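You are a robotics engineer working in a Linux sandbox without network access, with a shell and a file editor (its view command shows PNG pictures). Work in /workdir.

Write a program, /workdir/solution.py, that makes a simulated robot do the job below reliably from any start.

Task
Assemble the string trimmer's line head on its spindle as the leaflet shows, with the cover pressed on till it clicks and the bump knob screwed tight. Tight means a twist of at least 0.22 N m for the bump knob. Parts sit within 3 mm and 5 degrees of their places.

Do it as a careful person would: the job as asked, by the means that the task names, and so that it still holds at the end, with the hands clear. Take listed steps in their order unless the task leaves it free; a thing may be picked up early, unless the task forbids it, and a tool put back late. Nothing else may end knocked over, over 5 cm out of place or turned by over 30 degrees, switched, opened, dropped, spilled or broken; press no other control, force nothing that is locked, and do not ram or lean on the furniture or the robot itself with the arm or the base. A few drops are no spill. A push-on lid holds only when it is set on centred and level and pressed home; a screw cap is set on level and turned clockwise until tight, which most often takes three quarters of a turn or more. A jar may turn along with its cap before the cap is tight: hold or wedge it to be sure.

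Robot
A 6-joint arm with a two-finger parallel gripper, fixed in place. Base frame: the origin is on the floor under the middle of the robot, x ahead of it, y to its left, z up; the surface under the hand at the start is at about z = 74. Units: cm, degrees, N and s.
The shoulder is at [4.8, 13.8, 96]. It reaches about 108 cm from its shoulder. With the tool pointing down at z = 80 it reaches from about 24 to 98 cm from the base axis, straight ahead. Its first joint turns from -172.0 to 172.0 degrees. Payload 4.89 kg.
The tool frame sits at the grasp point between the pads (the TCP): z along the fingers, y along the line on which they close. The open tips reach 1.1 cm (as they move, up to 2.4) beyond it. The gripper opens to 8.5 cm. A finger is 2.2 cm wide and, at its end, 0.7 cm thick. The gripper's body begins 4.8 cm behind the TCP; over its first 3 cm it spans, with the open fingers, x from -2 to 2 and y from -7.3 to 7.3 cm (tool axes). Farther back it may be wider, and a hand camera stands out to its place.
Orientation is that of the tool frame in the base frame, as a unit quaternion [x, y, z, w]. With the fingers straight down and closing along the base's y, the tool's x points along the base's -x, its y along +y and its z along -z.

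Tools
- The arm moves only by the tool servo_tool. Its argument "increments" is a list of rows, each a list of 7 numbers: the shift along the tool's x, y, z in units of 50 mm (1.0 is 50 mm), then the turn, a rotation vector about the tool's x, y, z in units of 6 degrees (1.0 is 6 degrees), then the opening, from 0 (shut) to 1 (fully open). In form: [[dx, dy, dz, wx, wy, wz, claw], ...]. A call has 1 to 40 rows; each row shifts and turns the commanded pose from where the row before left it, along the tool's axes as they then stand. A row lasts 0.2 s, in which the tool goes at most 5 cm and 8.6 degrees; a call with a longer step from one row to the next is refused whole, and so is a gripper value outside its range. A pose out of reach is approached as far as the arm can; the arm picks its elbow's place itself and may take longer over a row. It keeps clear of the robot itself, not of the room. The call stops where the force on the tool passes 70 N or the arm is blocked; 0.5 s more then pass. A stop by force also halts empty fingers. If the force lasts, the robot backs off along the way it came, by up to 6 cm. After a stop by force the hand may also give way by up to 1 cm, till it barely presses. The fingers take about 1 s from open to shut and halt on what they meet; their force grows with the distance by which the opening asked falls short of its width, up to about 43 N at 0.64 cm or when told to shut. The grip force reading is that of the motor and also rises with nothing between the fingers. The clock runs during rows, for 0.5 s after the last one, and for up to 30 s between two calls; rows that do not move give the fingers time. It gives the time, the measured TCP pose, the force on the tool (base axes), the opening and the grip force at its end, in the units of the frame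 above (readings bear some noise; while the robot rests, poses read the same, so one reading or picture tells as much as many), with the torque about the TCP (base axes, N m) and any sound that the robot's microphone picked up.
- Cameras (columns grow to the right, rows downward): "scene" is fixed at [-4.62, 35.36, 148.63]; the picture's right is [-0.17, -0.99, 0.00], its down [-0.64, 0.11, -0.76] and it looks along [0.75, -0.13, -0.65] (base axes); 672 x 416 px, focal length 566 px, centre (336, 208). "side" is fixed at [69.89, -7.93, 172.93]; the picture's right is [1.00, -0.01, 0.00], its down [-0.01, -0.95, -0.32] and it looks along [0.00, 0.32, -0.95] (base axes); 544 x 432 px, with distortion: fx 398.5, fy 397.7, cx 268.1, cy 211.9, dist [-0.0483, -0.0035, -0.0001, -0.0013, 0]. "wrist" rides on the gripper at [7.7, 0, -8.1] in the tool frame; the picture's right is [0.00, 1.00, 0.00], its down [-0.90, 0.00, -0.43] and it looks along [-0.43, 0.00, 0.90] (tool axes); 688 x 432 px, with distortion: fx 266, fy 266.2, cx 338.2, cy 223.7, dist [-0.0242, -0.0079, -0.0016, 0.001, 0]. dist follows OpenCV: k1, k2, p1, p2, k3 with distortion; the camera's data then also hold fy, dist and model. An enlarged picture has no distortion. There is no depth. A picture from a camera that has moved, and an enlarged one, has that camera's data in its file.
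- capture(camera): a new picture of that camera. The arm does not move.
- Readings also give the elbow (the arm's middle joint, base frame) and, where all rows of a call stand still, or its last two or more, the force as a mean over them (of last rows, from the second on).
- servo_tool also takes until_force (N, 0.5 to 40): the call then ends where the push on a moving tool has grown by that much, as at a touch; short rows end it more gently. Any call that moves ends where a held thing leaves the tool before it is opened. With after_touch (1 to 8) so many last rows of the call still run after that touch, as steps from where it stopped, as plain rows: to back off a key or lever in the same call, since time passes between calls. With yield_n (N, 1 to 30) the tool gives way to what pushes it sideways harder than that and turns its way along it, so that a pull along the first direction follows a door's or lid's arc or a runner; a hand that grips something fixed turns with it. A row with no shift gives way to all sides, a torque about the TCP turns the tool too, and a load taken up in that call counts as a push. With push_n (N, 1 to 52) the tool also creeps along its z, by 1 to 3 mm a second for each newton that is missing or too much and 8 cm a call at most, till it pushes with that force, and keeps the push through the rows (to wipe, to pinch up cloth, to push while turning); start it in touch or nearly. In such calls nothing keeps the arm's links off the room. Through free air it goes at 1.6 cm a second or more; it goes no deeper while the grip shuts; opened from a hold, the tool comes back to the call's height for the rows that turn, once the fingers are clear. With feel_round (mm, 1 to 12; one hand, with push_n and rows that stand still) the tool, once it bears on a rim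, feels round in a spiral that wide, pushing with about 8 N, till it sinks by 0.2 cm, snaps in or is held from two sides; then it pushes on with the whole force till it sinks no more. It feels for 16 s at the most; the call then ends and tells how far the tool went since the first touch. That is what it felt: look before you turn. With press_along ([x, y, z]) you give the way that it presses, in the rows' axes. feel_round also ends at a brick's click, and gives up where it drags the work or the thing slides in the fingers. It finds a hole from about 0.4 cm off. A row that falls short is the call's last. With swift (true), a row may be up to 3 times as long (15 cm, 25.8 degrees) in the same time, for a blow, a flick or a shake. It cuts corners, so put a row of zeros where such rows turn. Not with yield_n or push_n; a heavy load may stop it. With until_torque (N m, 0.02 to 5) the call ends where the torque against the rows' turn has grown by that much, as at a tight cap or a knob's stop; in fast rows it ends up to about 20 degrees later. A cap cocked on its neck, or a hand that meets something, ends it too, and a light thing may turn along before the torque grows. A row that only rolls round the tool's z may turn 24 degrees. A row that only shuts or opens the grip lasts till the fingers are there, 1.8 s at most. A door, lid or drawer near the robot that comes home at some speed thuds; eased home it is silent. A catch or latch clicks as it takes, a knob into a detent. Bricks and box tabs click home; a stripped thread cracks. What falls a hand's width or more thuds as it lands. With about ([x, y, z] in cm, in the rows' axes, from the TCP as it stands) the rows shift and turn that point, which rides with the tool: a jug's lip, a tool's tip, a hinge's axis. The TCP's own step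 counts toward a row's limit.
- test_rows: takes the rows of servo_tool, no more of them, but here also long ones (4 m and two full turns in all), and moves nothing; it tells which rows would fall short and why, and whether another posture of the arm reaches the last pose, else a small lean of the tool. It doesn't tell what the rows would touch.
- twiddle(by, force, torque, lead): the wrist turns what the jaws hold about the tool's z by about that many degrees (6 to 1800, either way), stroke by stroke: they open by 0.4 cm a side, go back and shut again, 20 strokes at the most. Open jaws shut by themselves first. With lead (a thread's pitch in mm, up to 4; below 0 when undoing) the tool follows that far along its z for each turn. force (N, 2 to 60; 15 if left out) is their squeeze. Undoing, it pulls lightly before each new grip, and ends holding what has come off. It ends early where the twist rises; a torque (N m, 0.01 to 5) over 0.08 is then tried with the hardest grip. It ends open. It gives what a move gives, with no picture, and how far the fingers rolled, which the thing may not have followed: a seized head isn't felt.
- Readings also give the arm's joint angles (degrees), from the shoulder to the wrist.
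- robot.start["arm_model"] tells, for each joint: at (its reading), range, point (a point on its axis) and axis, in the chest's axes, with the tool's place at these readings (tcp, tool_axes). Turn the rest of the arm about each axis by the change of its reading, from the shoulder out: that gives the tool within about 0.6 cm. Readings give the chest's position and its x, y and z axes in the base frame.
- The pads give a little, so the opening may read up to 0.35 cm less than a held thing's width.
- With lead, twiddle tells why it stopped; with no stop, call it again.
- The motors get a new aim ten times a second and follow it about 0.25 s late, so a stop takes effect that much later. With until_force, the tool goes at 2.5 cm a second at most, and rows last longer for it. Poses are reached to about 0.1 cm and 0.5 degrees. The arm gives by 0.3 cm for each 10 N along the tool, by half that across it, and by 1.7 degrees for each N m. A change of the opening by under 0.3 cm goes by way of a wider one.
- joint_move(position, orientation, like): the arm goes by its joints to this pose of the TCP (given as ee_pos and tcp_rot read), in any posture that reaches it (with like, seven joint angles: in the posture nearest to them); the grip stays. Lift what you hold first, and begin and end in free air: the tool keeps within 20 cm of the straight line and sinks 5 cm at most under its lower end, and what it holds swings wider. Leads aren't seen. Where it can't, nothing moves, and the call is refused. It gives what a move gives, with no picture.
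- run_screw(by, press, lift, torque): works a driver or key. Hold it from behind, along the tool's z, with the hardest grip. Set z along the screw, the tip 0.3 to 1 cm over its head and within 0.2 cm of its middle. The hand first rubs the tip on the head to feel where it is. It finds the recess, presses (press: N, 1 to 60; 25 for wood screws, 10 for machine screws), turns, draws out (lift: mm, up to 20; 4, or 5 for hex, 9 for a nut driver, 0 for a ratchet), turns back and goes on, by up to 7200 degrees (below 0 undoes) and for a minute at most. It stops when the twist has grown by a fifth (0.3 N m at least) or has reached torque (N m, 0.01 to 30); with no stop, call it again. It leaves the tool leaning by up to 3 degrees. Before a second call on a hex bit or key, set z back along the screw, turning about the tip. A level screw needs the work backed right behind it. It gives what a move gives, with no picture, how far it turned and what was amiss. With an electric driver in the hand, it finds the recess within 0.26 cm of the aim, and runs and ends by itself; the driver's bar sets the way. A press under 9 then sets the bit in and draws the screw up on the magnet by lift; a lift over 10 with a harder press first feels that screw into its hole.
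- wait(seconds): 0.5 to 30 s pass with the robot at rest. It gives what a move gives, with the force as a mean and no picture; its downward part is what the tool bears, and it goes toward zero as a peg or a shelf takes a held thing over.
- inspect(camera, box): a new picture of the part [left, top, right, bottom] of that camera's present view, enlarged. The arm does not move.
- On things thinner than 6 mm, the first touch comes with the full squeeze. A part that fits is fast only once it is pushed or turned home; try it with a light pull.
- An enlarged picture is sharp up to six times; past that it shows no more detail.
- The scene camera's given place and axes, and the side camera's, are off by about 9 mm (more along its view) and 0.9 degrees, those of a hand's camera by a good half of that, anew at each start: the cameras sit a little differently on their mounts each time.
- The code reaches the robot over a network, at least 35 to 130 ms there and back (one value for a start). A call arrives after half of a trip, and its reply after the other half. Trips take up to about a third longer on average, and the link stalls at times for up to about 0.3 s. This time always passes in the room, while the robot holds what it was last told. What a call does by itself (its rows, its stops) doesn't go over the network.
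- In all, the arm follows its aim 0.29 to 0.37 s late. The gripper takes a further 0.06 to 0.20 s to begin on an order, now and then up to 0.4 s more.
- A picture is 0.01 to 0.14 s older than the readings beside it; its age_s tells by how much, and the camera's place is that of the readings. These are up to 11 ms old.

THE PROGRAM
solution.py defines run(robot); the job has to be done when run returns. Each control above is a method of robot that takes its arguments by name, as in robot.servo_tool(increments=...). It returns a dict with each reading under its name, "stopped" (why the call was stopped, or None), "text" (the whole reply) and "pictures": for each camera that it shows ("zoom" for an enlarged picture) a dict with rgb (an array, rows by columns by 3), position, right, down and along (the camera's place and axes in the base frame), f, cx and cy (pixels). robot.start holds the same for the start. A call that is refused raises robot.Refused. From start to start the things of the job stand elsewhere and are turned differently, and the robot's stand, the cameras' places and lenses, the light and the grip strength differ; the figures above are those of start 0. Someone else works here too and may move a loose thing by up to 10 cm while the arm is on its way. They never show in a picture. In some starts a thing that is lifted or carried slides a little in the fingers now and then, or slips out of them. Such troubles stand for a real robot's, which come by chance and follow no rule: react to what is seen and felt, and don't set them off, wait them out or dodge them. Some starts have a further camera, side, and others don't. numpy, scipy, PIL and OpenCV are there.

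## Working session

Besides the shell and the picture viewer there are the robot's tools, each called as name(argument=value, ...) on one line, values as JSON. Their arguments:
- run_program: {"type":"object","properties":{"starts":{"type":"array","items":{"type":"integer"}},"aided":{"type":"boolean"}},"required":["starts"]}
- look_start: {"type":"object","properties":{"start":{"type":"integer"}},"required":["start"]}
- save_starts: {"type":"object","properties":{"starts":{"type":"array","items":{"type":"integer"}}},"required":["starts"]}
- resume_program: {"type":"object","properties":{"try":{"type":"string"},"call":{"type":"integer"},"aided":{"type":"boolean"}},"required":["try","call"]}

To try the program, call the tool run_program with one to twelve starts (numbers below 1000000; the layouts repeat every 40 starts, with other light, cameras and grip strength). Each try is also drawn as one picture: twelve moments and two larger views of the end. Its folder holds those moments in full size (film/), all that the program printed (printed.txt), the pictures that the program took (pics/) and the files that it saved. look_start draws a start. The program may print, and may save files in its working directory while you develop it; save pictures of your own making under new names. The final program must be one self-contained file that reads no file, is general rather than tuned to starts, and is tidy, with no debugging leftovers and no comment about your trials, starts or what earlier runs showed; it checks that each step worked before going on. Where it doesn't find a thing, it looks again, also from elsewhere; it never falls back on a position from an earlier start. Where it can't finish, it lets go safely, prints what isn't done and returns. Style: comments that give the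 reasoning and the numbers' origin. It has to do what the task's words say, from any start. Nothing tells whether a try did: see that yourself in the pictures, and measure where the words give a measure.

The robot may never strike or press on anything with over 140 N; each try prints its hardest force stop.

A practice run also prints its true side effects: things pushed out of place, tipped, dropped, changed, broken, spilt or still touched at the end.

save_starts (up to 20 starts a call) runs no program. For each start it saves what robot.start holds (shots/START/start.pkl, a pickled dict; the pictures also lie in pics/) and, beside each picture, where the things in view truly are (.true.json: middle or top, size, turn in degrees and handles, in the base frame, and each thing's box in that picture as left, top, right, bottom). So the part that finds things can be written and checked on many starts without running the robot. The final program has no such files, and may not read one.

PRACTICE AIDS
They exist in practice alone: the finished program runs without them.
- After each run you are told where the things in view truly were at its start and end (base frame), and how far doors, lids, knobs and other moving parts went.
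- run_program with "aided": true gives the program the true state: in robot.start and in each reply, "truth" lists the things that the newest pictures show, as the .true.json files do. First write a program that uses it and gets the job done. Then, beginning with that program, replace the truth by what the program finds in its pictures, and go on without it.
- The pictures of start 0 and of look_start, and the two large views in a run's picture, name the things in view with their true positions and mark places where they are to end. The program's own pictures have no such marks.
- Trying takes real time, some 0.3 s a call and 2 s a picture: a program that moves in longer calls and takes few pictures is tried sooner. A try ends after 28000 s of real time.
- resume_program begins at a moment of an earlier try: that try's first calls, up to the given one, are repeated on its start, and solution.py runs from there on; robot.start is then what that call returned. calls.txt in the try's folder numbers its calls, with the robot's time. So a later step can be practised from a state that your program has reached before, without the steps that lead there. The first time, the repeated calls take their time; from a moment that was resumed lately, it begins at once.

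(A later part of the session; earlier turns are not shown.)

```bash
cd /workdir && cat src/40_arm.py src/45_eyes.py src/50_bench.py
```

```text
# --------------------------------------------------------------------- arm

class Arm:
    """Moves the tool to poses, by way of servo_tool's relative rows."""

    def __init__(self, robot):
        self.robot = robot
        self.heard = ""
        self.bias = np.zeros(3)
        self.note(robot.start)
        self.aim = self.pose
        self.opening = min(FULL_OPEN, self.width)
        # Link lengths from the arm's own description, measured in the plane of the arm.
        model = robot.start["arm_model"]
        base, _, _, elbow, wrist, _, _ = np.array(model["point"])
        normal, outward = np.array(model["axis"][1]), -np.array(model["axis"][5])
        to_tool = np.array(model["tcp"]) - wrist
        self.shoulder = base + robot.start["chest position"]
        self.stretch = sum(np.linalg.norm(np.cross(link, normal))
                           for link in (elbow - base, wrist - elbow))
        self.wrist_link = to_tool @ outward
        self.tool_link = (np.array(model["tcp"]) - model["point"][5]) @ model["axis"][6]
        self.side_step = (np.array(model["point"][5]) - base) @ normal

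    def note(self, reply):
        self.reply = reply
        self.pose = shift(*reply["ee_pos"] - self.bias)
        self.pose[:3, :3] = Rotation.from_quat(reply["tcp_rot"]).as_matrix()
        self.width = reply["gripper_width"]
        self.heard += str(reply.get("heard", ""))

    def rebias(self, bias):
        """From now on take this much off the position readings."""
        change, self.bias = shift(*self.bias - bias), bias
        self.pose, self.aim = change @ self.pose, change @ self.aim

    def bearing(self, point):
        """The first joint's angle with the wrist over this point."""
        x, y = np.asarray(point[:2]) - self.shoulder[:2]
        return np.degrees(np.arctan2(y, x) - np.arcsin(min(1, self.side_step / np.hypot(x, y))))

    def posture(self, pose):
        """For a tool pose: the first joint's angle, the last one's and the wrist's three joints."""
        centre = apply(pose, (0, 0, -self.tool_link))
        first = self.bearing(centre)
        normal = turn("z", first)[:3, 1]
        inward = unit(np.cross(normal, pose[:3, 2]))
        roll = np.degrees(np.arctan2(-inward @ pose[:3, 1], inward @ pose[:3, 0]))
        return first, roll, np.cumsum([centre, self.wrist_link * inward, -self.side_step * normal], 0)

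    def reaches(self, pose):
        """With a margin: the last joint ends at 175 degrees, and a straight elbow is slow."""
        _, roll, wrist = self.posture(pose)
        return abs(roll) < 168 and 22 < np.linalg.norm(wrist[2] - self.shoulder) < self.stretch - 1

    def body(self, pose, opening):
        """Points on the hand and on the wrist's joints, which are taken as 13 cm balls."""
        ball = 6.5 * unit(np.mgrid[-1:1:4j, -1:1:4j, -1:1:4j].reshape(3, -1).T)
        return np.vstack([apply(pose, hand_points(round(opening, 1))),
                          *(joint + ball for joint in self.posture(pose)[2])])

    def path(self, targets, step):
        """Poses from the aim through the targets, `step` cm and 7 degrees apart at most."""
        poses = [self.aim]
        for target in targets:
            # The wrist cannot roll past its end, so the heading may have to go the long way.
            start, unswung = poses[-1], target.copy()
            (first0, roll0, _), (first1, roll1, _) = self.posture(start), self.posture(target)
            swing = (first1 - roll1) - (first0 - roll0)
            unswung[:3, :3] = (turn("z", -swing) @ target)[:3, :3]
            angle = abs(swing) + np.degrees(np.linalg.norm(rotvec(inverse(start) @ unswung)))
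            length = np.linalg.norm(target[:3, 3] - start[:3, 3])
            count = int(max(length / step, angle / 7)) + 1
            for share in np.arange(1, count + 1) / count:
                pose = blend(start, unswung, share)
                pose[:3, :3] = (turn("z", share * swing) @ pose)[:3, :3]
                poses.append(pose)
        return poses

    def rows(self, targets, step):
        poses = self.path(targets, step)
        changes = [inverse(a) @ b for a, b in zip(poses, poses[1:])]
        return [[*change[:3, 3] / 5, *np.degrees(rotvec(change)) / 6] for change in changes]

    def send(self, rows, **options):
        """Run rows at the present opening; tells why they were cut short, or None."""
        rows = [[*map(float, row), float(self.opening / FULL_OPEN)] for row in rows]
        for first in range(0, len(rows), 40):
            self.note(self.robot.servo_tool(increments=rows[first:first + 40], **options))
            if self.reply["stopped"] or "out of reach" in self.reply["text"]:
                return self.reply["stopped"] or "out of reach"
        return None

    def move(self, *targets, step=3.5, **options):
        """Go through the targets; tells why the move was cut short, or None."""
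        rest = [] if options else [np.zeros(6)]     # the arm follows a third of a second late
        cut = self.send(self.rows(targets, step) + rest, **options)
        # Rows count from the commanded pose, which is not reported. The tool scatters by
        # 0.1 cm round it, so half of what is missed is put down to the aim; a stop resets it.
        self.aim = blend(targets[-1], self.pose, 1.0 if cut else 0.5)
        return cut

    def settle(self, target, within=0.05, tries=6):
        """Repeat a short move till the reading agrees, since single moves scatter."""
        for _ in range(tries):
            if apart(self.pose, target) < within and abs(self.pose[2, 3] - target[2, 3]) < 0.1:
                break
            self.move(target, step=1.0)

    def lower(self, target, force=5, step=0.4):
        """A slow move that ends at a touch; tells whether it was cut short."""
        return bool(self.move(target, step=step, until_force=force))

    def press(self, force, rows=(np.zeros(6),) * 6, **options):
        self.send(rows, push_n=force, **options)
        self.aim = self.pose

    def grip(self, opening):
        self.opening = min(opening, FULL_OPEN)
        self.send([np.zeros(6)])


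CAMERA = shift(7.7, 0, -8.06) @ turn("y", -25.46) @ turn("z", 90)    # as given, in the tool frame


def viewpoint(point, heading, distance, lean=0.0):
    """The tool pose that shows the point 17 degrees off the fingers' line, clear of them."""
    pose = shift(*point) @ fingers_down(heading, lean)
    return pose @ shift(*-CAMERA[:3, 3] - distance * turn("y", -17)[:3, 2])


class Eyes:
    """Takes pictures with the hand camera."""

    def __init__(self, robot, arm):
        self.robot, self.arm = robot, arm
        self.finder = View(robot.start["pictures"]["wrist"])
        self.mount = np.zeros(7)
        self.offsets = []
        self.bench_colour = None

    def look(self, point=None, radius=None, screens=()):
        """An undistorted picture: of everything, or enlarged to `radius` cm round a point."""
        size = self.finder.size
        middle, half = size / 2, size / 2
        if point is not None:
            self.finder.given = self.arm.pose @ CAMERA
            self.finder.remount(self.mount)
            pixels = self.finder.project(point + radius * np.vstack([np.eye(3), -np.eye(3)])
                                         @ self.finder.pose[:3, :3].T)
            half = half * np.clip((np.ptp(pixels, axis=0) / size).max(), 1 / 6, 1)
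            middle = np.clip((pixels.min(0) + pixels.max(0)) / 2, half, size - half)
        box = [int(round(edge)) for edge in (*middle - half, *middle + half)]
        picture = self.robot.inspect(camera="wrist", box=box)["pictures"]["zoom"]
        view = View(picture, self.mount, screens)
        view.tool, view.bench_colour = view.given @ inverse(CAMERA), self.bench_colour
        view.screens.append((hand_shape(self.arm.width), view.tool))
        # The arm's readings and the camera's place disagree by a steady millimetre.
        self.offsets.append(self.arm.reply["ee_pos"] - view.tool[:3, 3])
        self.arm.rebias(np.mean(self.offsets[-8:], axis=0))
        return view

    def calibrate(self, views, poses):
        """Fit the mount and one pose of the fixture to views that each show it at `poses`.

        Gives that pose and the share of the fixture's outline that lies on edges.
        """
        # How far off they may be: the mount's shift, turn and focal length; the fixture.
        leeway = np.r_[0.5, 0.5, 0.5, 0.01, 0.01, 0.01, 0.002, 2, 2, 1, 5]
        first = np.r_[poses[0][:3, 3], yaw_of(poses[0])]

        def adopt(change):
            self.mount = (change * leeway)[:7]
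            for view in views:
                view.remount(self.mount)
            return upright(*first + (change * leeway)[7:])

        def residuals(change):
            pose = adopt(change)
            off = np.concatenate([misses(view, pose, edges) for view, edges in zip(views, traced)])
            return np.r_[robust(off), change]

        change = np.zeros(len(leeway))
        for reach in (4, 4, 2.5):
            traced = [view.trace(FIXTURE, pose, reach) for view, pose in zip(views, poses)]
            fit = least_squares(residuals, change, method="lm", max_nfev=600)
            change = fit.x
            poses = [adopt(change)] * len(views)
        return poses[0], (abs(fit.fun) < 1).sum() / sum(len(edges[0]) for edges in traced)


# ------------------------------------------------------------------- bench

class Bench:
    """Knows where things are, and moves the hand among them."""

    def __init__(self, robot):
        self.robot = robot
        self.arm = Arm(robot)
        self.eyes = Eyes(robot, self.arm)
        self.fixture = None
        self.furniture, self.mounted, self.loose = [], [], []       # (shape, pose) pairs

    def things(self):
        return self.furniture + self.mounted + self.loose

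    def height(self, pose):
        return pose[2, 3] - self.fixture[2, 3]

    def clearance(self, points):
        """The least distance of the points from any known thing."""
        return min(shape.distance(apply(inverse(pose), points)).min()
                   for shape, pose in self.things())

    def headroom(self, points):
        """The least lift that keeps the points about 2 cm off known things, and over loose ones."""
        floor = self.fixture[2, 3] + HOUSING.height + 1 - points[:, 2].min()
        lift, room = floor + 26, 1.0        # come down from over the leaflet's top
        while room > 0.3 and lift > floor:
            room = self.clearance(points + lift * UP) - 1.8
            lift -= max(room, 0)
        return max(lift, floor)

    def travel(self, target, load=np.zeros((0, 3))):
        """Up, across and down, no higher than needed. `load` is points of a held part."""
        route = self.arm.path([target], 2.0)
        opening = max(self.arm.width, self.arm.opening)
        lifts = [self.headroom(np.vstack([self.arm.body(pose, opening), apply(pose, load)]))
                 for pose in route]
        direct = np.array([pose[2, 3] for pose in route])
        # Each height also serves its neighbours, since the arm cuts corners.
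        heights = ndimage.maximum_filter(direct + lifts, 3)
        heights = np.maximum(heights, direct.min() if len(load) else direct)
        heights = np.minimum(np.maximum.accumulate(heights),
                             np.maximum.accumulate(heights[::-1])[::-1])
        cut = self.arm.move(*map(raised, route, heights - direct), target)
        if cut:
            raise Setback(f"a move was cut short ({cut})")

    def go_look(self, point, distance, swing=0, lean=0):
        """Bring the camera to `distance` from the point, leaning out as far as reach demands."""
        for more in range(0, 65, 5):
            pose = viewpoint(point, yaw_of(self.fixture) + swing, distance, lean + more)
            if self.arm.reaches(pose):
                return self.travel(pose)
        raise Setback("a point of view is out of reach")

    def outlooks(self):
        """Whole pictures: those of the start, then new ones as the hand swings round, high up."""
        yield from self.robot.start["pictures"].values()
        first = self.arm.bearing(self.arm.pose[:3, 3])
        for swing in (0, -35, 35, 70, -70):
            pose = upright(*self.arm.shoulder[:2], BENCH_Z + 36, first + swing)
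            self.arm.move(pose @ shift(50, self.arm.side_step) @ fingers_down(0, 15))
            for camera in self.robot.start["pictures"]:
                yield self.robot.capture(camera=camera)["pictures"][camera]

    def find_fixture(self):
        for picture in self.outlooks():
            view = View(picture)
            for guess in plate_guesses(view):
                pose, score = match(view, FIXTURE, swung(guess, 12, 3), 4, 0.2)
                pose, found = refine([view], FIXTURE, pose, (2, 2, 0, 0, 0, 10), (0.6, 0.3))
                if score > 0.42 and found > 0.62 and self.calibrate(pose):
                    return
        raise Setback("the fixture was not found")

    def calibrate(self, guess):
        """Look at the fixture from all round; tells whether it was really there.

        Turning the hand shows the camera's sideways error and leaning it the error in depth.
        """
        self.fixture, self.furniture = guess, [(FIXTURE, guess)]
        views, poses = [], []
        for distance, swing, lean in ((36, 0, 0), (21, -80, -10), (21, -30, 25),
                                      (21, 30, 25), (21, 80, -10), (19, 0, 0)):
            self.go_look(apply(self.fixture, (0, 0, DISC_Z)), distance, swing, lean)
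            pair = [self.eyes.look(apply(self.fixture, (3, 0, 2)), 14),
                    self.eyes.look(apply(self.fixture, (0, 0, 7)), 4.5)]
            pose, score = match(pair[0], FIXTURE, swung(self.fixture, 6, 2), 6, 0.15)
            pose, found = refine(pair, FIXTURE, pose, (1, 1, 1, 1, 1, 3), (0.4, 0.2, 0.1))
            if score < 0.3 or found < 0.55:
                return False
            if not views:
                self.fixture = upright(*pose[:3, 3], yaw_of(pose))
            views += pair
            poses += [pose, pose]
        self.fixture, found = self.eyes.calibrate(views, poses)
        self.furniture = [(FIXTURE, self.fixture)]
        return found > 0.6

    def find_leaflet(self):
        """The leaflet stands behind the fixture, where the hand has to keep clear of it."""
        views = []
        for side in (-26, 0, 26, 13, -13):
            self.go_look(apply(self.fixture, (5, side, 0)), 42, 0, -10)
            views.append(self.eyes.look(screens=self.furniture))
            pose = leaflet_pose(views, self.fixture) if len(views) > 2 else None
            if pose is not None:
                return self.furniture.append((LEAFLET, pose))

    def identify(self, part, guesses, radius=1.5):
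        """The pose of the part if an enlarged picture shows it near a guess, else None."""
        view = self.eyes.look(apply(guesses[0], part.middle), part.radius + radius + 0.5,
                              self.things())
        pose, score = match(view, part, guesses, radius, 0.06)
        pose, found = refine([view], part, pose, (0.5, 0.5, 0, 0, 0, 10 * part.keyed))
        if score > 0.45 and found > 0.3 and self.clearance(apply(pose, [0.3 * UP])) > -0.1:
            # Close by, the outline is telling enough, and the hand's shadow spoils colours.
            if self.height(view.pose) < 30 or right_colour(view, part, pose):
                return pose
        return None

    def survey(self, wanted):
        """Look over the bench, from one side after another, till the wanted parts are found."""
        self.loose, missing = [], sorted(wanted, key=lambda part: -part.radius)
        for side, swing in ((26, 0), (0, 0), (-26, 0), (-13, 50), (13, -50), (38, 0), (-36, 0)):
            self.arm.opening = FULL_OPEN
            self.go_look(apply(self.fixture, (5, side, 0)), 42, swing, -10)
            tried = []
            for depth in (None, -7, 17):        # everything, then front and back enlarged
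                if depth is None:
                    view = self.eyes.look(screens=self.things())
                    view.bench_colour = self.eyes.bench_colour = bench_colour(view, self.fixture)
                else:
                    view = self.eyes.look(apply(self.fixture, (depth, side, 0)), 14, self.things())
                for part in dict.fromkeys(missing):
                    guesses = [guess for guess in sightings(view, part, self.fixture)
                               if not any(p is part and apart(guess, at) < 1 for p, at in tried)]
                    for guess in guesses[:4]:
                        tried.append((part, guess))
                        pose = self.identify(part, part.rests(guess)) if part in missing else None
                        if pose is not None:
                            missing.remove(part)
                            self.loose.append((part, pose))
                            view.screens.append((part, pose))
                if not missing:
                    return
```

```bash
cd /workdir && cat src/60_hand.py src/70_job.py
```

```text
# -------------------------------------------------------------------- hand

class Hand(Bench):
    """Takes parts up, watches how they sit in the fingers and puts them down."""

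    def __init__(self, robot):
        super().__init__(robot)
        self.part = self.hold = None
        self.held = None        # the held part's pose in the tool frame

    def plan_hold(self, part, pose):
        """The best hold that is within reach and leaves the hand room on its way in."""
        best, best_merit = None, -np.inf
        for hold in part.holds(pose):
            tool = pose @ hold.tool
            lean, swing = 180 - tilt_of(tool), wrap(yaw_of(tool) + 180 - yaw_of(self.fixture))
            merit = 1.5 * hold.proper - lean / 30 - abs(swing) / 300
            way = [tool, backed(tool, 2)] + [raised(backed(tool, 5), up) for up in range(0, 12, 2)]
            if merit < best_merit or lean > 60 or not all(map(self.arm.reaches, way[:4])):
                continue
            points = np.vstack([self.arm.body(at, opening)
                                for at in way for opening in (hold.opening, hold.width)])
            room = self.clearance(points)
            merit -= max(0, 1.2 - room) + 4 * max(0, 0.4 - room)
            if room > 0.15 and points[:, 2].min() > self.fixture[2, 3] and merit > best_merit:
                best, best_merit = hold, merit
        if best is None:
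            raise Setback(f"the hand cannot get at the {part.name}")
        return best

    def confirm(self, part, pose, within):
        """The part's pose from a new picture; someone may have moved it meanwhile."""
        seen = self.identify(part, swung(pose, 12 * part.keyed, 6), within + 0.3)
        if seen is None or apart(seen, pose) > within:
            raise Setback(f"the {part.name} is no longer where it was")
        return seen

    def pick(self, part, pose):
        arm = self.arm
        hold = self.plan_hold(part, pose)
        arm.opening = hold.opening
        self.travel(backed(pose @ hold.tool, part.height - part.tips + 4.5))
        pose = self.confirm(part, pose, 1.2)
        grasp = pose @ hold.tool
        for gap, within in ((part.height - part.tips + 0.6, 0.15), (0, 0.08)):
            if arm.lower(backed(grasp, gap)):
                raise Setback(f"the fingers met something beside the {part.name}")
            arm.settle(backed(grasp, gap), within)
            self.confirm(part, pose, 0.4)
        arm.grip(0)
        self.part, self.hold = part, hold
        if abs(arm.width - hold.width) > 0.4:
            self.release()
            raise Setback(f"the fingers missed the {part.name}")
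        # The pads have centred the part between them, and squared up an eyelet.
        view = self.eyes.look(apply(pose, part.middle), part.radius + 1, self.things())
        held = inverse(view.tool) @ pose @ shift(*part.middle)
        held[1, 3] = 0
        if part is EYELET:
            held[:3, :3] = hold.tool[:3, :3].T
        pose, _ = refine([view], part, view.tool @ held @ shift(*-part.middle),
                         (0.2, 0, 0, 0, 0, 2 * (part is HOUSING)),
                         axes=upright(*pose[:3, 3], yaw_of(view.tool)))
        self.held = inverse(view.tool) @ pose
        if tilt_of(self.held) < 90:     # an eyelet's ends are alike: the held one is its top
            self.held = self.held @ part.tipped("x", 180)

    def watch_hold(self):
        """See how the part sits in the fingers now; gives its pose.

        A part mostly slides straight down. One picture shows other shifts less exactly, so
        these count only where they explain it clearly better.
        """
        part = self.part
        if self.arm.width < self.hold.width / 2:
            raise Setback(f"the {part.name} slipped out of the fingers")
        view = self.eyes.look(apply(self.arm.pose @ self.held, part.middle), part.radius + 1.2,
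                              [] if part is EYELET else self.things())
        pads = view.tool @ shift(z=tip_reach(self.hold.width) - 0.5)
        spin = 2 * (part is HOUSING)
        guesses = [raised(view.tool @ self.held, -slid) for slid in (0, 0.4, 0.8)]
        pose, found = best_fit([view], part, guesses, (0, 0, 0.4, 0, 0, spin), axes=pads)
        askew, better = refine([view], part, pose, (0.4, 0, 0.4, 0, 10, 4 * spin),
                               (0.5, 0.25, 0.12, 0.06), pads)
        if better > found + 0.15:
            pose, found = askew, better
        if found > 0.5:
            self.held = inverse(view.tool) @ pose
        return view.tool @ self.held

    def release(self):
        self.arm.grip(self.hold.width + 1.2)
        self.part = None
        self.arm.move(backed(self.arm.aim, 5), step=1.5)

    def tool_for(self, pose):
        """The tool's pose that puts the held part at this pose."""
        return pose @ inverse(self.held)

    def carry(self, pose):
        self.travel(self.tool_for(pose), apply(self.held, self.part.hull))
        self.watch_hold()

    def facing(self, pose):
        """The held part's pose, turned such that the camera stays on the robot's side."""
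        angle = wrap(yaw_of(self.fixture) + 180 - yaw_of(self.tool_for(pose)))
        return pose @ turn("z", 180 * round(angle / 180) if self.part.keyed else angle)

    def free_spots(self):
        """Poses on the bench, nearest first, that leave room to take the held part properly."""
        spots = [self.facing(self.fixture @ upright(x, y, 0, 90))
                 for x in range(-10, 12, 3) for y in range(-33, 34, 3)]
        for spot in sorted(spots, key=lambda spot: apart(spot, self.arm.pose)):
            tool = self.tool_for(spot)
            again = shift(*spot[:3, 3] + 14 * UP) @ fingers_down(yaw_of(self.fixture))
            if (self.arm.reaches(tool) and self.arm.reaches(again)
                    and self.clearance(apply(spot, self.part.hull)) > 5.5
                    and self.clearance(self.arm.body(tool, self.hold.opening)) > 2):
                yield spot

    def set_down(self):
        """Stand the held part on the bench; it is let go only where the bench is felt."""
        part = self.part
        for spot in self.free_spots():
            self.carry(raised(spot, 5))
            touched = (self.arm.lower(self.tool_for(raised(spot, 0.5)), 3)
                       or self.arm.lower(self.tool_for(raised(spot, -0.5)), 3, step=0.1))
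            pose = self.arm.pose @ self.held
            if touched and self.height(pose) < 0.6:
                self.release()
                self.loose.insert(0, (part, upright(*pose[:2, 3], spot[2, 3], yaw_of(pose))))
                return
        raise Setback(f"there is no room on the bench for the {part.name}")


# --------------------------------------------------------------------- job

class Job(Hand):
    def __init__(self, robot):
        super().__init__(robot)
        self.todo = [HOUSING, EYELET, EYELET, SPRING, SPOOL, COVER, KNOB]

    def fetch(self, part):
        """Take the part up properly, if need be by way of a better place on the bench."""
        for _ in range(3):
            if part not in dict(self.loose):
                self.survey(self.todo)
            if part not in dict(self.loose):
                raise Setback(f"the {part.name} was not found")
            self.pick(*self.loose.pop([kind for kind, _ in self.loose].index(part)))
            if self.hold.proper:
                return
            self.set_down()
        raise Setback(f"the {part.name} cannot be held properly")

    def goal(self, part):
        if part is EYELET:
            side = SIDES[len(self.mounted) - 1]
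            return self.mounted[0][1] @ shift(side * SLOT_RADIUS, 0, EYELET.seat - DISC_Z)
        return self.fixture @ upright(0, 0, part.seat, 90)

    def insert(self, part, goal):
        """Lower the part as far as it goes while held; where it catches, feel round for the way.

        An eyelet slides the last stretch by itself, as the fingers would meet the rim. The
        cover may come to rest on its catches, and the knob does on the thread's start.
        """
        short = {EYELET: 1.3, COVER: 0.2, KNOB: 0.88}.get(part, 0.17)
        above = self.tool_for(raised(goal, part.entry - part.seat + 0.35))
        if not self.arm.lower(above):
            self.arm.settle(above)
        for attempt in range(10):
            if attempt % 2:
                self.arm.press(8, feel_round=3)
            else:
                self.arm.lower(self.tool_for(raised(goal, short - 0.4)), step=0.2)
            if self.height(self.watch_hold()) < part.seat + short:
                return
        raise Setback(f"the {part.name} would not go in")

    def latch(self):
        """Press the cover home. If no click is heard, a light pull tells whether it holds."""
        for force in (20, 35):
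            self.arm.press(force)
            if "snap" in self.arm.heard or self.arm.lower(raised(self.arm.pose, 1.5), 4, step=0.1):
                return
        raise Setback("the cover did not click on")

    def screw(self, goal):
        """Turn the knob down its M8 x 1.25 thread, about six turns, to well over 0.22 N m."""
        arm = self.arm
        arm.press(8, [[0, 0, 0, 0, 0, 1.4]] * 14)       # a third of a turn starts the thread
        for _ in range(8):
            arm.note(self.robot.twiddle(by=600, force=30, torque=0.35, lead=1.25))
            arm.aim, arm.opening, self.part = arm.pose, arm.width, None
            if "rose to the torque" in str(arm.reply["stopped"]):
                return
            grip = apply(goal, (0, 0, 0.6 + tip_reach(KNOB.width)))
            arm.settle(shift(*grip) @ fingers_down(yaw_of(arm.pose) + 180), 0.1)
        raise Setback("the knob did not get tight")

    def check_seat(self, part, goal):
        """The part's pose if pictures from two sides show it at its goal, else None."""
        self.arm.opening = FULL_OPEN
        views = []
        for swing in (-45, 45):
            self.go_look(apply(self.fixture, (0, 0, 7.5)), 20, swing, 10)
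            views.append(self.eyes.look(apply(goal, part.middle), part.radius + 1,
                                        [] if part is EYELET else self.things()))
        pose, found = best_fit(views, EYELET_TOP if part is EYELET else part,
                               [raised(goal, high) for high in (0, 0.5, 1.0)],
                               (0.1, 0.1, 0.3, 0, 0, 3 * part.keyed))
        if found > 0.55 and np.linalg.norm((pose - goal)[:3, 3]) < 0.3:
            return raised(pose, goal[2, 3] - pose[2, 3])
        return None

    def fit(self, part):
        self.fetch(part)
        goal = self.facing(self.goal(part))
        top = part.entry if part is EYELET else SPINDLE_Z
        self.carry(raised(goal, top - part.seat + 1.5))
        self.arm.heard = ""
        self.insert(part, goal)
        if part is COVER:
            self.latch()
        if part is KNOB:
            self.screw(goal)
        self.release()
        pose = self.check_seat(part, goal)
        if pose is None:
            raise Setback(f"the {part.name} is not seen in its place")
        self.mounted.append((part, pose))

    def recover(self):
        """Free the hand after a setback."""
        if self.part and self.arm.width > self.hold.width / 2:
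            self.set_down()
        elif self.height(self.arm.pose) < 16:
            self.arm.move(backed(self.arm.pose, 4), step=1.5)
        self.part = None

    def assemble(self):
        self.find_fixture()
        self.find_leaflet()
        setbacks = 0
        while self.todo:
            try:
                if setbacks:
                    self.recover()
                self.fit(self.todo[0])
                self.todo.pop(0)
                setbacks = 0
            except (Setback, self.robot.Refused) as why:
                setbacks += 1
                if setbacks == 6:
                    raise
                print(f"Trying again: {why}")


def run(robot):
    job = Job(robot)
    try:
        job.assemble()
        print("The line head is assembled, with the cover latched and the knob tight.")
    except (Setback, robot.Refused) as why:
        print(f"Gave up: {why}. Not done: {', '.join(part.name for part in job.todo)}.")
    with contextlib.suppress(Setback, robot.Refused):
        if job.fixture is not None:
            job.recover()
            job.go_look(job.fixture[:3, 3], 42)     # the hand ends well clear
```

```bash
cd /workdir && cat build.py && ls tools && cat tools/devwrap.py tools/dropper.py tools/lib.py tools/sub.py 2>/dev/null; ls; ls runs | tail -30
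```

```text
import glob, sys
src=''.join(open(f).read() for f in sorted(glob.glob('/workdir/src/[0-9]*.py')))
for extra in sys.argv[1:]:
    src+=open(f'/workdir/tools/{extra}.py').read()
open('/workdir/solution.py','w').write(src.rstrip()+'\n')
compile(src,'solution.py','exec'); print(len(src.splitlines()),'lines')
base.py
devwrap.py
dropper.py
ev.py
lib.py
m_fix.py
m_fix2.py
m_fix3.py
m_parts.py
m_step.py
m_tune.py
mont.py
moves.py
p_survey.py
showlog.py
sub.py
t1.py
t2.py
t3.py
t_cam.py
t_false.py
t_far.py
t_inhand.py
t_joint.py
t_leaf.py
t_parts.py
t_plate.py
t_seat.py
t_sight.py
t_slide.py
t_slip.py
vis.py


# ---- development logging (not part of the final program)
import pickle as _pk, time as _time, traceback as _tb
np.set_printoptions(precision=3, suppress=True, linewidth=200)
_LOG = []; _EV = []; _TRUTH = []
import builtins as _bi
_VERB = []
def print(*a):
    s = ' '.join(str(x) for x in a); _VERB.append(s if s.startswith('     #') else '[%d] %s' % (len(_LOG) - 1, s))
    if not s.startswith(' '): _bi.print('[%d]' % (len(_LOG) - 1), s[-500:] if 'Traceback' in s else s[:130])
class _Proxy:
    def __init__(s, robot):
        s._r = robot; s.start = robot.start; s.Refused = robot.Refused
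        _LOG.append(('start', {}, s._strip(robot.start)))
    def _strip(s, r):
        r2 = dict(r)
        if 'truth' in r: _TRUTH[:] = r['truth']
        for p in r.get('pictures', {}).values(): p['call'] = len(_LOG)
        r2['pictures'] = {k: {a: b for a, b in p.items() if a != 'rgb'} for k, p in r.get('pictures', {}).items()}
        return r2
    def __getattr__(s, name):
        def f(**kw):
            r = getattr(s._r, name)(**kw)
            _LOG.append((name, kw, s._strip(r)))
            if 'ee_pos' in r and (r['stopped'] or len(kw) > 1 or 'heard' in r or 'out of reach' in r['text']):
                ex = {k: v for k, v in r.items() if k not in ('time','ee_pos','tcp_rot','wrist_force','ft_torque','gripper_width','gripper_force','joint angles','elbow','chest position','chest axes','text','pictures','truth','stops so far') and v and not k.startswith(('joints allow', 'stopped in'))}
                print('     #%d t%.0f' % (len(_LOG) - 1, r['time']), name[:5], {k: (np.round(v, 2).tolist()) for k, v in kw.items() if k != 'increments'}, r['ee_pos'], 'F', r['wrist_force'], 'w', r['gripper_width'], str(ex)[:260])
            return r
        return f
def _P(p): return '(%.2f %.2f %.2f y%.1f t%.1f)' % (*p[:3, 3], yaw_of(p), tilt_of(p))
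_vinit = View.__init__
def _vi(self, picture, *a, **k):
    _vinit(self, picture, *a, **k); self.call = picture.get('call')
View.__init__ = _vi
_match, _refine = match, refine
def _nm(s): return getattr(s, 'name', type(s).__name__.lower())
def match(view, shape, guesses, radius, grain):
    p, s = _match(view, shape, guesses, radius, grain)
    _EV.append(dict(kind='match', calls=[view.call], shape=_nm(shape), guess=guesses[0], pose=p, score=s, cam=[(view.pose, view.focal)]))
    return p, s
def refine(views, shape, pose, *a, **k):
    p, s = _refine(views, shape, pose, *a, **k)
    m = _EV[-1]['score'] if _EV and _EV[-1]['kind'] == 'match' else -1
    _EV.append(dict(kind='refine', calls=[v.call for v in views], shape=_nm(shape), guess=pose, pose=p, score=s, match=m, args=(a, k), cam=[(v.pose, v.focal) for v in views], where=[f.name for f in _tb.extract_stack()[-5:-1]]))
    return p, s
_run = run
def run(robot):
    t = _time.process_time()
    try: _run(_Proxy(robot))
    except Exception: print(_tb.format_exc())
    finally:
        print('cpu', round(_time.process_time() - t, 1), 'calls', len(_LOG), 'time', [r['time'] for n, k, r in _LOG if 'time' in r][-1])
        open('verbose.txt', 'w').write('\n'.join(_VERB) + '\n')
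        _pk.dump((_LOG, _EV), open('log.pkl', 'wb'))
_cal = Bench.calibrate
def _cal2(self, guess):
    ok = _cal(self, guess); _EV.append(dict(kind='cal', mount=self.eyes.mount, fix=self.fixture, furniture=[p for s, p in self.furniture]))
    print(' CAL' if ok else 'CAL', ok, _P(self.fixture), [_P(inverse(self.fixture) @ p) for s, p in self.furniture[1:]])
    return ok
Bench.calibrate = _cal2
_sur = Bench.survey
def _sur2(self, *a, **k):
    n = len(_LOG); r = _sur(self, *a, **k)
    print('   survey', len(_LOG) - n, 'calls', ' '.join('%s(%.0f,%.0f)' % (p.name, *(inverse(self.fixture) @ q)[:2, 3]) + (' TILT %.0f' % tilt_of(q) if tilt_of(q) > 1 else '') for p, q in self.loose))
    return r
Bench.survey = _sur2
_fit = Job.fit
def _fit2(self, part):
    print(' FIT', part.name); _EV.append(dict(kind='fit', call=len(_LOG), shape=part.name)); return _fit(self, part)
Job.fit = _fit2
_ph = Hand.plan_hold
def _ph2(self, part, pose):
    h = _ph(self, part, pose); t = pose @ h.tool
    print('   hold lean %.0f swing %.0f w %.1f room %.2f proper %s' % (180 - tilt_of(t), wrap(yaw_of(t) + 180 - yaw_of(self.fixture)), h.width, self.clearance(apply(t, hand_points(h.opening))), h.proper)); return h
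Hand.plan_hold = _ph2
_fl = Bench.find_leaflet
def _fl2(self):
    _fl(self); print(' leaflet' if self.furniture[1:] else 'NO LEAFLET', [_P(inverse(self.fixture) @ p) for s, p in self.furniture[1:]]); _EV.append(dict(kind='leaflet', furniture=[p for s, p in self.furniture]))
Bench.find_leaflet = _fl2
_wh = Hand.watch_hold
def _wh2(self):
    h = self.held; n = len(_EV); p = _wh(self); d = (self.held - h)[:3, 3]; a = np.degrees(rotvec(self.held @ inverse(h)))
    print('   watch', self.part.name, 'h%.2f' % self.height(p), d.round(2), a.round(1), [round(float(e['score']), 2) for e in _EV[n:]], 'SLID' if abs(d).max() > 0.1 or abs(a).max() > 1 else ''); return p
Hand.watch_hold = _wh2
_cs = Job.check_seat
def _cs2(self, part, goal):
    n = len(_EV); p = _cs(self, part, goal); e = max((e for e in _EV[n:] if e['kind'] == 'refine'), key=lambda e: e['score'])
    print('   seat', part.name, (e['pose'] - goal)[:3, 3].round(2), round(e['score'], 2), p is not None); return p
Job.check_seat = _cs2


# ---- development: open the fingers at a random point of a carry
_DROP = dict(armed=None, done={}, rng=None, p=0.6, lo=0.2, hi=0.85)
_px = _Proxy.__getattr__
def _px2(s, name):
    f = _px(s, name)
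    if name != 'servo_tool': return f
    def g(**kw):
        job = _DROP['armed']
        if job is None: return f(**kw)
        _DROP['armed'] = None; rows = [list(r) for r in kw['increments']]; part = job.part
        k = int(len(rows) * _DROP['rng'].uniform(_DROP['lo'], _DROP['hi']))
        rows = rows[:k + 3] + [[0.0] * 7, [0.0] * 7]
        for r in rows[k:]: r[6] = (job.hold.width + 0.8) / 8.5
        f(increments=rows); r = dict(f(increments=[[0.0] * 7] * 6))
        r['stopped'] = 'test drop'
        T = [t for c in ('scene', 'wrist') for t in _px(s, 'capture')(camera=c).get('truth', []) if t['name'].endswith(part.name)]
        T = {tuple(t['centre']): t for t in T}.values()
        print('DROP', part.name, k, len(kw['increments']), [(apply(inverse(job.fixture), t['centre']).round(1).tolist(), t['tilt']) for t in T if part is not EYELET or abs(t['centre'][2] - 81.2) > 0.05])
        return r
    return g
_Proxy.__getattr__ = _px2
_carry = Hand.carry
def _carry2(self, pose):
    if _DROP['rng'] is None: _DROP['rng'] = np.random.default_rng(int(self.robot.start['pictures']['scene']['rgb'].sum()))
    key = len(self.mounted)
    if key not in _DROP['done'] and self.hold.proper:
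        _DROP['done'][key] = 1
        if _DROP['rng'].random() < _DROP['p']: _DROP['armed'] = self
    return _carry(self, pose)
Hand.carry = _carry2
_pr = print
def print(*a):
    _pr(*((' ',) + a if 'test drop' in str(a) else a))
import glob, sys, pickle, json, os
import numpy as np
from PIL import Image
np.set_printoptions(precision=3,suppress=True,linewidth=180)
SRC=''.join(open(f).read() for f in sorted(glob.glob('/workdir/src/[0-9]*.py')))
open('/workdir/tmp/_all.py','w').write(SRC)
exec(compile(SRC,'/workdir/tmp/_all.py','exec'))
def shots():
    for i in sorted(int(x) for x in os.listdir('/workdir/shots')):
        s=pickle.load(open(f'/workdir/shots/{i}/start.pkl','rb')); th={}
        for f in glob.glob(f'/workdir/shots/{i}/pics/*.true.json'):
            for t in json.load(open(f))['things']: th[(t['name'],tuple(t['centre']))]=t
        yield i,s,list(th.values())
def overlay(view,items,text=''):
    im=view.rgb.copy()
    for shape,pose in items:
        for u in view.outline(shape,pose)[1]: cv2.circle(im,(int(u[0]*16),int(u[1]*16)),14,(255,0,255),-1,cv2.LINE_AA,4)
    cv2.putText(im,text,(4,22),0,0.8,(0,0,0),4); cv2.putText(im,text,(4,22),0,0.8,(0,255,255),2)
    return im
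def sheet(ims,cols,w,out='/workdir/tmp/a.png'):
    ims=[cv2.resize(i,(w,int(w*i.shape[0]/i.shape[1])),interpolation=cv2.INTER_AREA) for i in ims]; h=min(max(i.shape[0] for i in ims),int(w*1.1))
    M=np.zeros((h*((len(ims)+cols-1)//cols),w*cols,3),np.uint8)
    for k,i in enumerate(ims): i=i[:h]; M[k//cols*h:k//cols*h+i.shape[0],k%cols*w:k%cols*w+w]=i
    Image.fromarray(M).save(out)
class Run:
    def __init__(s,d):
        s.d=d if d.startswith('/') else '/workdir/runs/'+d; s.log,s.ev=pickle.load(open(s.d+'/log.pkl','rb')); s.name=os.path.basename(s.d)
        c=[e for e in s.ev if e['kind']=='cal']
        if c: s.mount,s.fix=c[0]['mount'],c[0]['fix']
        s.pics=[i for i,(n,k,r) in enumerate(s.log) if i and r['pictures']]
        s.files=sorted((f for f in glob.glob(s.d+'/pics/*.png') if '/000_' not in f),key=lambda f:int(os.path.basename(f).split('_')[0]))[-len(s.pics):]; assert len(s.files)==len(s.pics),(len(s.files),len(s.pics))
    def pic(s,i,cam=None):
        P=s.log[i][2]['pictures']; cam=cam or list(P)[0]; p=dict(P[cam]); p['rgb']=np.array(Image.open(s.files[s.pics.index(i)] if i else f'{s.d}/pics/000_{cam}.png').convert('RGB')); return p
    def reading(s,i):
        while 'ee_pos' not in s.log[i][2]: i-=1
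        return s.log[i][2]
    def view(s,i):
        v=View(s.pic(i),s.mount); v.tool=v.given@inverse(CAMERA); v.width=s.reading(i)['gripper_width']; v.screens.append((hand_shape(v.width),v.tool)); v.call=i; return v
    def truth(s):
        th={}
        for n,k,r in s.log:
            for t in r.get('truth',[]): th[t['name'],tuple(t['centre'])]=t
        return list(th.values())
def runs(*pats): return [Run(d) for p in pats for d in sorted(glob.glob('/workdir/runs/'+p),key=lambda d:(d.split('_')[0],int(d.split('start')[1])))]
SH=dict(housing=HOUSING,eyelet=EYELET,spring=SPRING,spool=SPOOL,cover=COVER,knob=KNOB,fixture=FIXTURE)
TN={'line head housing':HOUSING,'line eyelet':EYELET,'feed spring':SPRING,'wound line spool':SPOOL,'spool cover':COVER,'bump knob':KNOB}
def P_(p): return '(%.2f %.2f %.2f y%.1f t%.1f)' % (*p[:3, 3], yaw_of(p), tilt_of(p))
def sub(f,a,b,n=1):
    f='/workdir/'+f; s=open(f).read(); assert s.count(a)>=1,(f,a); assert n==0 or s.count(a)==1,('many',f,a); open(f,'w').write(s.replace(a,b))
def between(f,a,b,new):
    f='/workdir/'+f; s=open(f).read(); i=s.index(a); j=s.index(b,i+1) if b else len(s); open(f,'w').write(s[:i]+new+s[j:])
build.py
pics
runs
shots
solution.py
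src
start0
tmp
tools
017_start11
017_start12
017_start13
017_start14
017_start15
017_start16
017_start17
017_start18
017_start19
017_start9
018_start13
018_start3
018_start40
018_start41
018_start42
018_start43
018_start44
018_start45
018_start46
018_start47
018_start48
018_start6
019_start49
019_start50
019_start51
019_start52
019_start53
019_start54
019_start55
019_start56
```

View /workdir/start0/pics/000_scene.png

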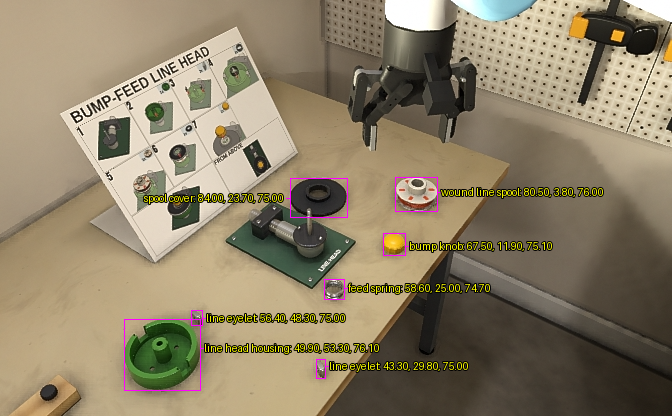

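```bash
cd /workdir && for d in runs/019_*; do echo == $d; cut -c1-200 $d/printed.txt; done; for d in runs/018_* runs/017_*; do echo == $d; cut -c1-160 $d/printed.txt | grep -v "^\[.*cpu\|assembled"; done
```

```text
== runs/019_start49
[56] DROP housing 11 18 [([-1.4, 27.9, 2.2], 0)]
[123] DROP eyelet 7 20 [([5.4, 22.1, 1.1], 0), ([-14.8, 29.2, 1.1], 0)]
[202] DROP spring 21 27 [([-4.7, 12.2, 0.8], 0)]
[248] Trying again: the spool is no longer where it was
[296] DROP cover 8 16 [([-4.1, -7.5, 5.1], 50)]
[341] Trying again: the cover was not found
[386] Trying again: the cover was not found
[430] Trying again: the cover was not found
[474] Trying again: the cover was not found
[518] Gave up: the cover was not found. Not done: cover, knob.
[519] cpu 120.1 calls 520 time 764.9
== runs/019_start50
[74] DROP eyelet 6 15 [([10.8, -4.9, 1.2], 90), ([-3.7, 27.5, 1.0], 0)]
[179] Trying again: the eyelet is no longer where it was
[257] Trying again: the hand cannot get at the eyelet
[340] Trying again: the eyelet is no longer where it was
[422] Trying again: the eyelet is no longer where it was
[499] Trying again: the eyelet is no longer where it was
[600] Gave up: the eyelet was not found. Not done: eyelet, spring, spool, cover, knob.
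[601] cpu 167.5 calls 602 time 544.6
== runs/019_start51
[98] DROP eyelet 16 28 [([-4.5, 13.5, 1.0], 0)]
[147] DROP spring 18 25 [([-1.0, 12.3, 0.7], 0)]
[172] Trying again: a move was cut short (stopped in row 7: the held thing left the tool; the commanded pose is now the measured one)
[245] DROP cover 13 23 [([4.4, -13.3, 1.0], 0)]
[264] Trying again: a move was cut short (stopped in row 8: the held thing left the tool; the commanded pose is now the measured one)
[308] DROP knob 4 17 [([-9.4, -9.2, 1.1], 0)]
[342] The line head is assembled, with the cover latched and the knob tight.
[343] cpu 59.5 calls 344 time 702.8
== runs/019_start52
[58] DROP housing 18 23 [([-10.9, 33.0, 2.1], 0)]
[135] DROP eyelet 6 17 [([6.6, 9.8, 1.0], 0), ([-6.7, 17.6, 1.0], 180)]
[190] DROP eyelet 5 18 [([2.0, 11.8, 1.0], 0)]
[324] DROP cover 6 16 [([7.8, -12.2, 1.4], 4)]
[368] DROP knob 3 16 [([-3.7, -12.0, 1.1], 0)]
[412] The line head is assembled, with the cover latched and the knob tight.
[413] cpu 65.1 calls 414 time 826.6
== runs/019_start53
[43] Trying again: the housing is no longer where it was
[140] DROP spring 4 15 [([-11.4, 0.8, 0.8], 0)]
[178] Trying again: the spring is not seen in its place
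[259] Trying again: the spring was not found
[341] Trying again: the spring was not found
[422] Trying again: the spring was not found
[504] Gave up: the spring was not found. Not done: spring, spool, cover, knob.
[505] cpu 111.0 calls 506 time 508.5
== runs/019_start54
[88] Trying again: the hand cannot get at the eyelet
[153] DROP spring 6 14 [([-7.2, 4.3, 1.7], 90)]
[239] Trying again: the spring was not found
[326] Trying again: the spring was not found
[412] Trying again: the spring was not found
[494] Trying again: the spring was not found
[577] Gave up: the spring was not found. Not done: spring, spool, cover, knob.
[578] cpu 144.0 calls 579 time 521.8
== runs/019_start55
[80] DROP eyelet 17 25 [([-1.6, 9.8, 1.1], 0), ([5.5, 3.5, 1.9], 0)]
[198] Trying again: the eyelet is no longer where it was
[220] Trying again: the hand cannot get at the eyelet
[241] Trying again: the hand cannot get at the eyelet
[290] Trying again: the hand cannot get at the eyelet
[311] Trying again: the hand cannot get at the eyelet
[331] Gave up: the hand cannot get at the eyelet. Not done: eyelet, spring, spool, cover, knob.
[332] cpu 103.3 calls 333 time 397.2
== runs/019_start56
[80] DROP eyelet 10 20 [([-16.0, 24.1, 1.0], 0), ([0.1, 18.3, 1.0], 0)]
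[141] DROP eyelet 4 18 [([0.1, 14.3, 1.0], 0)]
[197] DROP spring 11 15 [([0.7, -1.9, 7.1], 90)]
[279] Trying again: the spring was not found
[356] Trying again: the spring was not found
[438] Trying again: the spring was not found
[513] Trying again: the spring was not found
[594] Gave up: the spring was not found. Not done: spring, spool, cover, knob.
[595] cpu 132.8 calls 596 time 577.3
== runs/018_start13
[90] Trying again: a move was cut short (stopped in row 12: the held thing left the tool; the commanded pose is now the measured one)
== runs/018_start3
[197] Trying again: a move was cut short (stopped in row 9: the held thing left the tool; the commanded pose is now the measured one)
== runs/018_start40
== runs/018_start41
[130] Trying again: a move was cut short (stopped in row 7: the held thing left the tool; the commanded pose is now the measured one)
[211] Trying again: a move was cut short (stopped in row 10: the held thing left the tool; the commanded pose is now the measured one)
[238] Trying again: a move was cut short (stopped in row 8: the held thing left the tool; the commanded pose is now the measured one)
== runs/018_start42
[109] Trying again: the spring is no longer where it was
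[157] Trying again: a move was cut short (stopped in row 11: the held thing left the tool; the commanded pose is now the measured one)
== runs/018_start43
[116] Trying again: a move was cut short (stopped in row 8: the held thing left the tool; the commanded pose is now the measured one)
[199] Trying again: a move was cut short (stopped in row 8: the held thing left the tool; the commanded pose is now the measured one)
== runs/018_start44
[55] Trying again: a move was cut short (stopped in row 9: the held thing left the tool; the commanded pose is now the measured one)
== runs/018_start45
[128] Trying again: the spring is no longer where it was
[180] Trying again: a move was cut short (stopped in row 9: the held thing left the tool; the commanded pose is now the measured one)
== runs/018_start46
[98] Trying again: a move was cut short (stopped in row 18: the held thing left the tool; the commanded pose is now the measured one)
== runs/018_start47
== runs/018_start48
[133] Trying again: the spool is no longer where it was
== runs/018_start6
[105] Trying again: a move was cut short (stopped in row 13: the held thing left the tool; the commanded pose is now the measured one)
== runs/017_start10
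[192] left []
== runs/017_start11
[217] left []
== runs/017_start12
[214] left []
== runs/017_start13
[59] Traceback (most recent call last):
  File "solution.py", line 1239, in run
    try: _run(_Proxy(robot))
         ~~~~^^^^^^^^^^^^^^^
  File "solution.py", line 1188, in run
    job.assemble()
    ~~~~~~~~~~~~^^
  File "solution.py", line 1178, in assemble
    self.fit(self.todo[0])
    ~~~~~~~~^^^^^^^^^^^^^^
  File "solution.py", line 1259, in _fit2
    print(' FIT', part.name); _EV.append(dict(kind='fit', call=len(_LOG), shape=part.name)); return _fit(self, part)
                                                                                                    ~~~~^^^^^^^^^^^^
  File "solution.py", line 1152, in fit
    self.insert(part, goal, {EYELET: 1.25, KNOB: 0.7}.get(part, 0))
    ~~~~~~~~~~~^^^^^^^^^^^^^^^^^^^^^^^^^^^^^^^^^^^^^^^^^^^^^^^^^^^^
  File "solution.py", line 1129, in insert
    raise RuntimeError(f"the {part.name} would not go in")
RuntimeError: the housing would not go in

== runs/017_start14
[236] left []
== runs/017_start15
[232] left []
== runs/017_start16
[227] left []
== runs/017_start17
[210] left []
== runs/017_start18
[242] left []
== runs/017_start19
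[50] Setback: the housing has been moved
[234] left []
== runs/017_start9
[150] Setback: a move was cut short (stopped in row 8: the held thing left the tool; the commanded pose is now the measured one)
[206] left []
```

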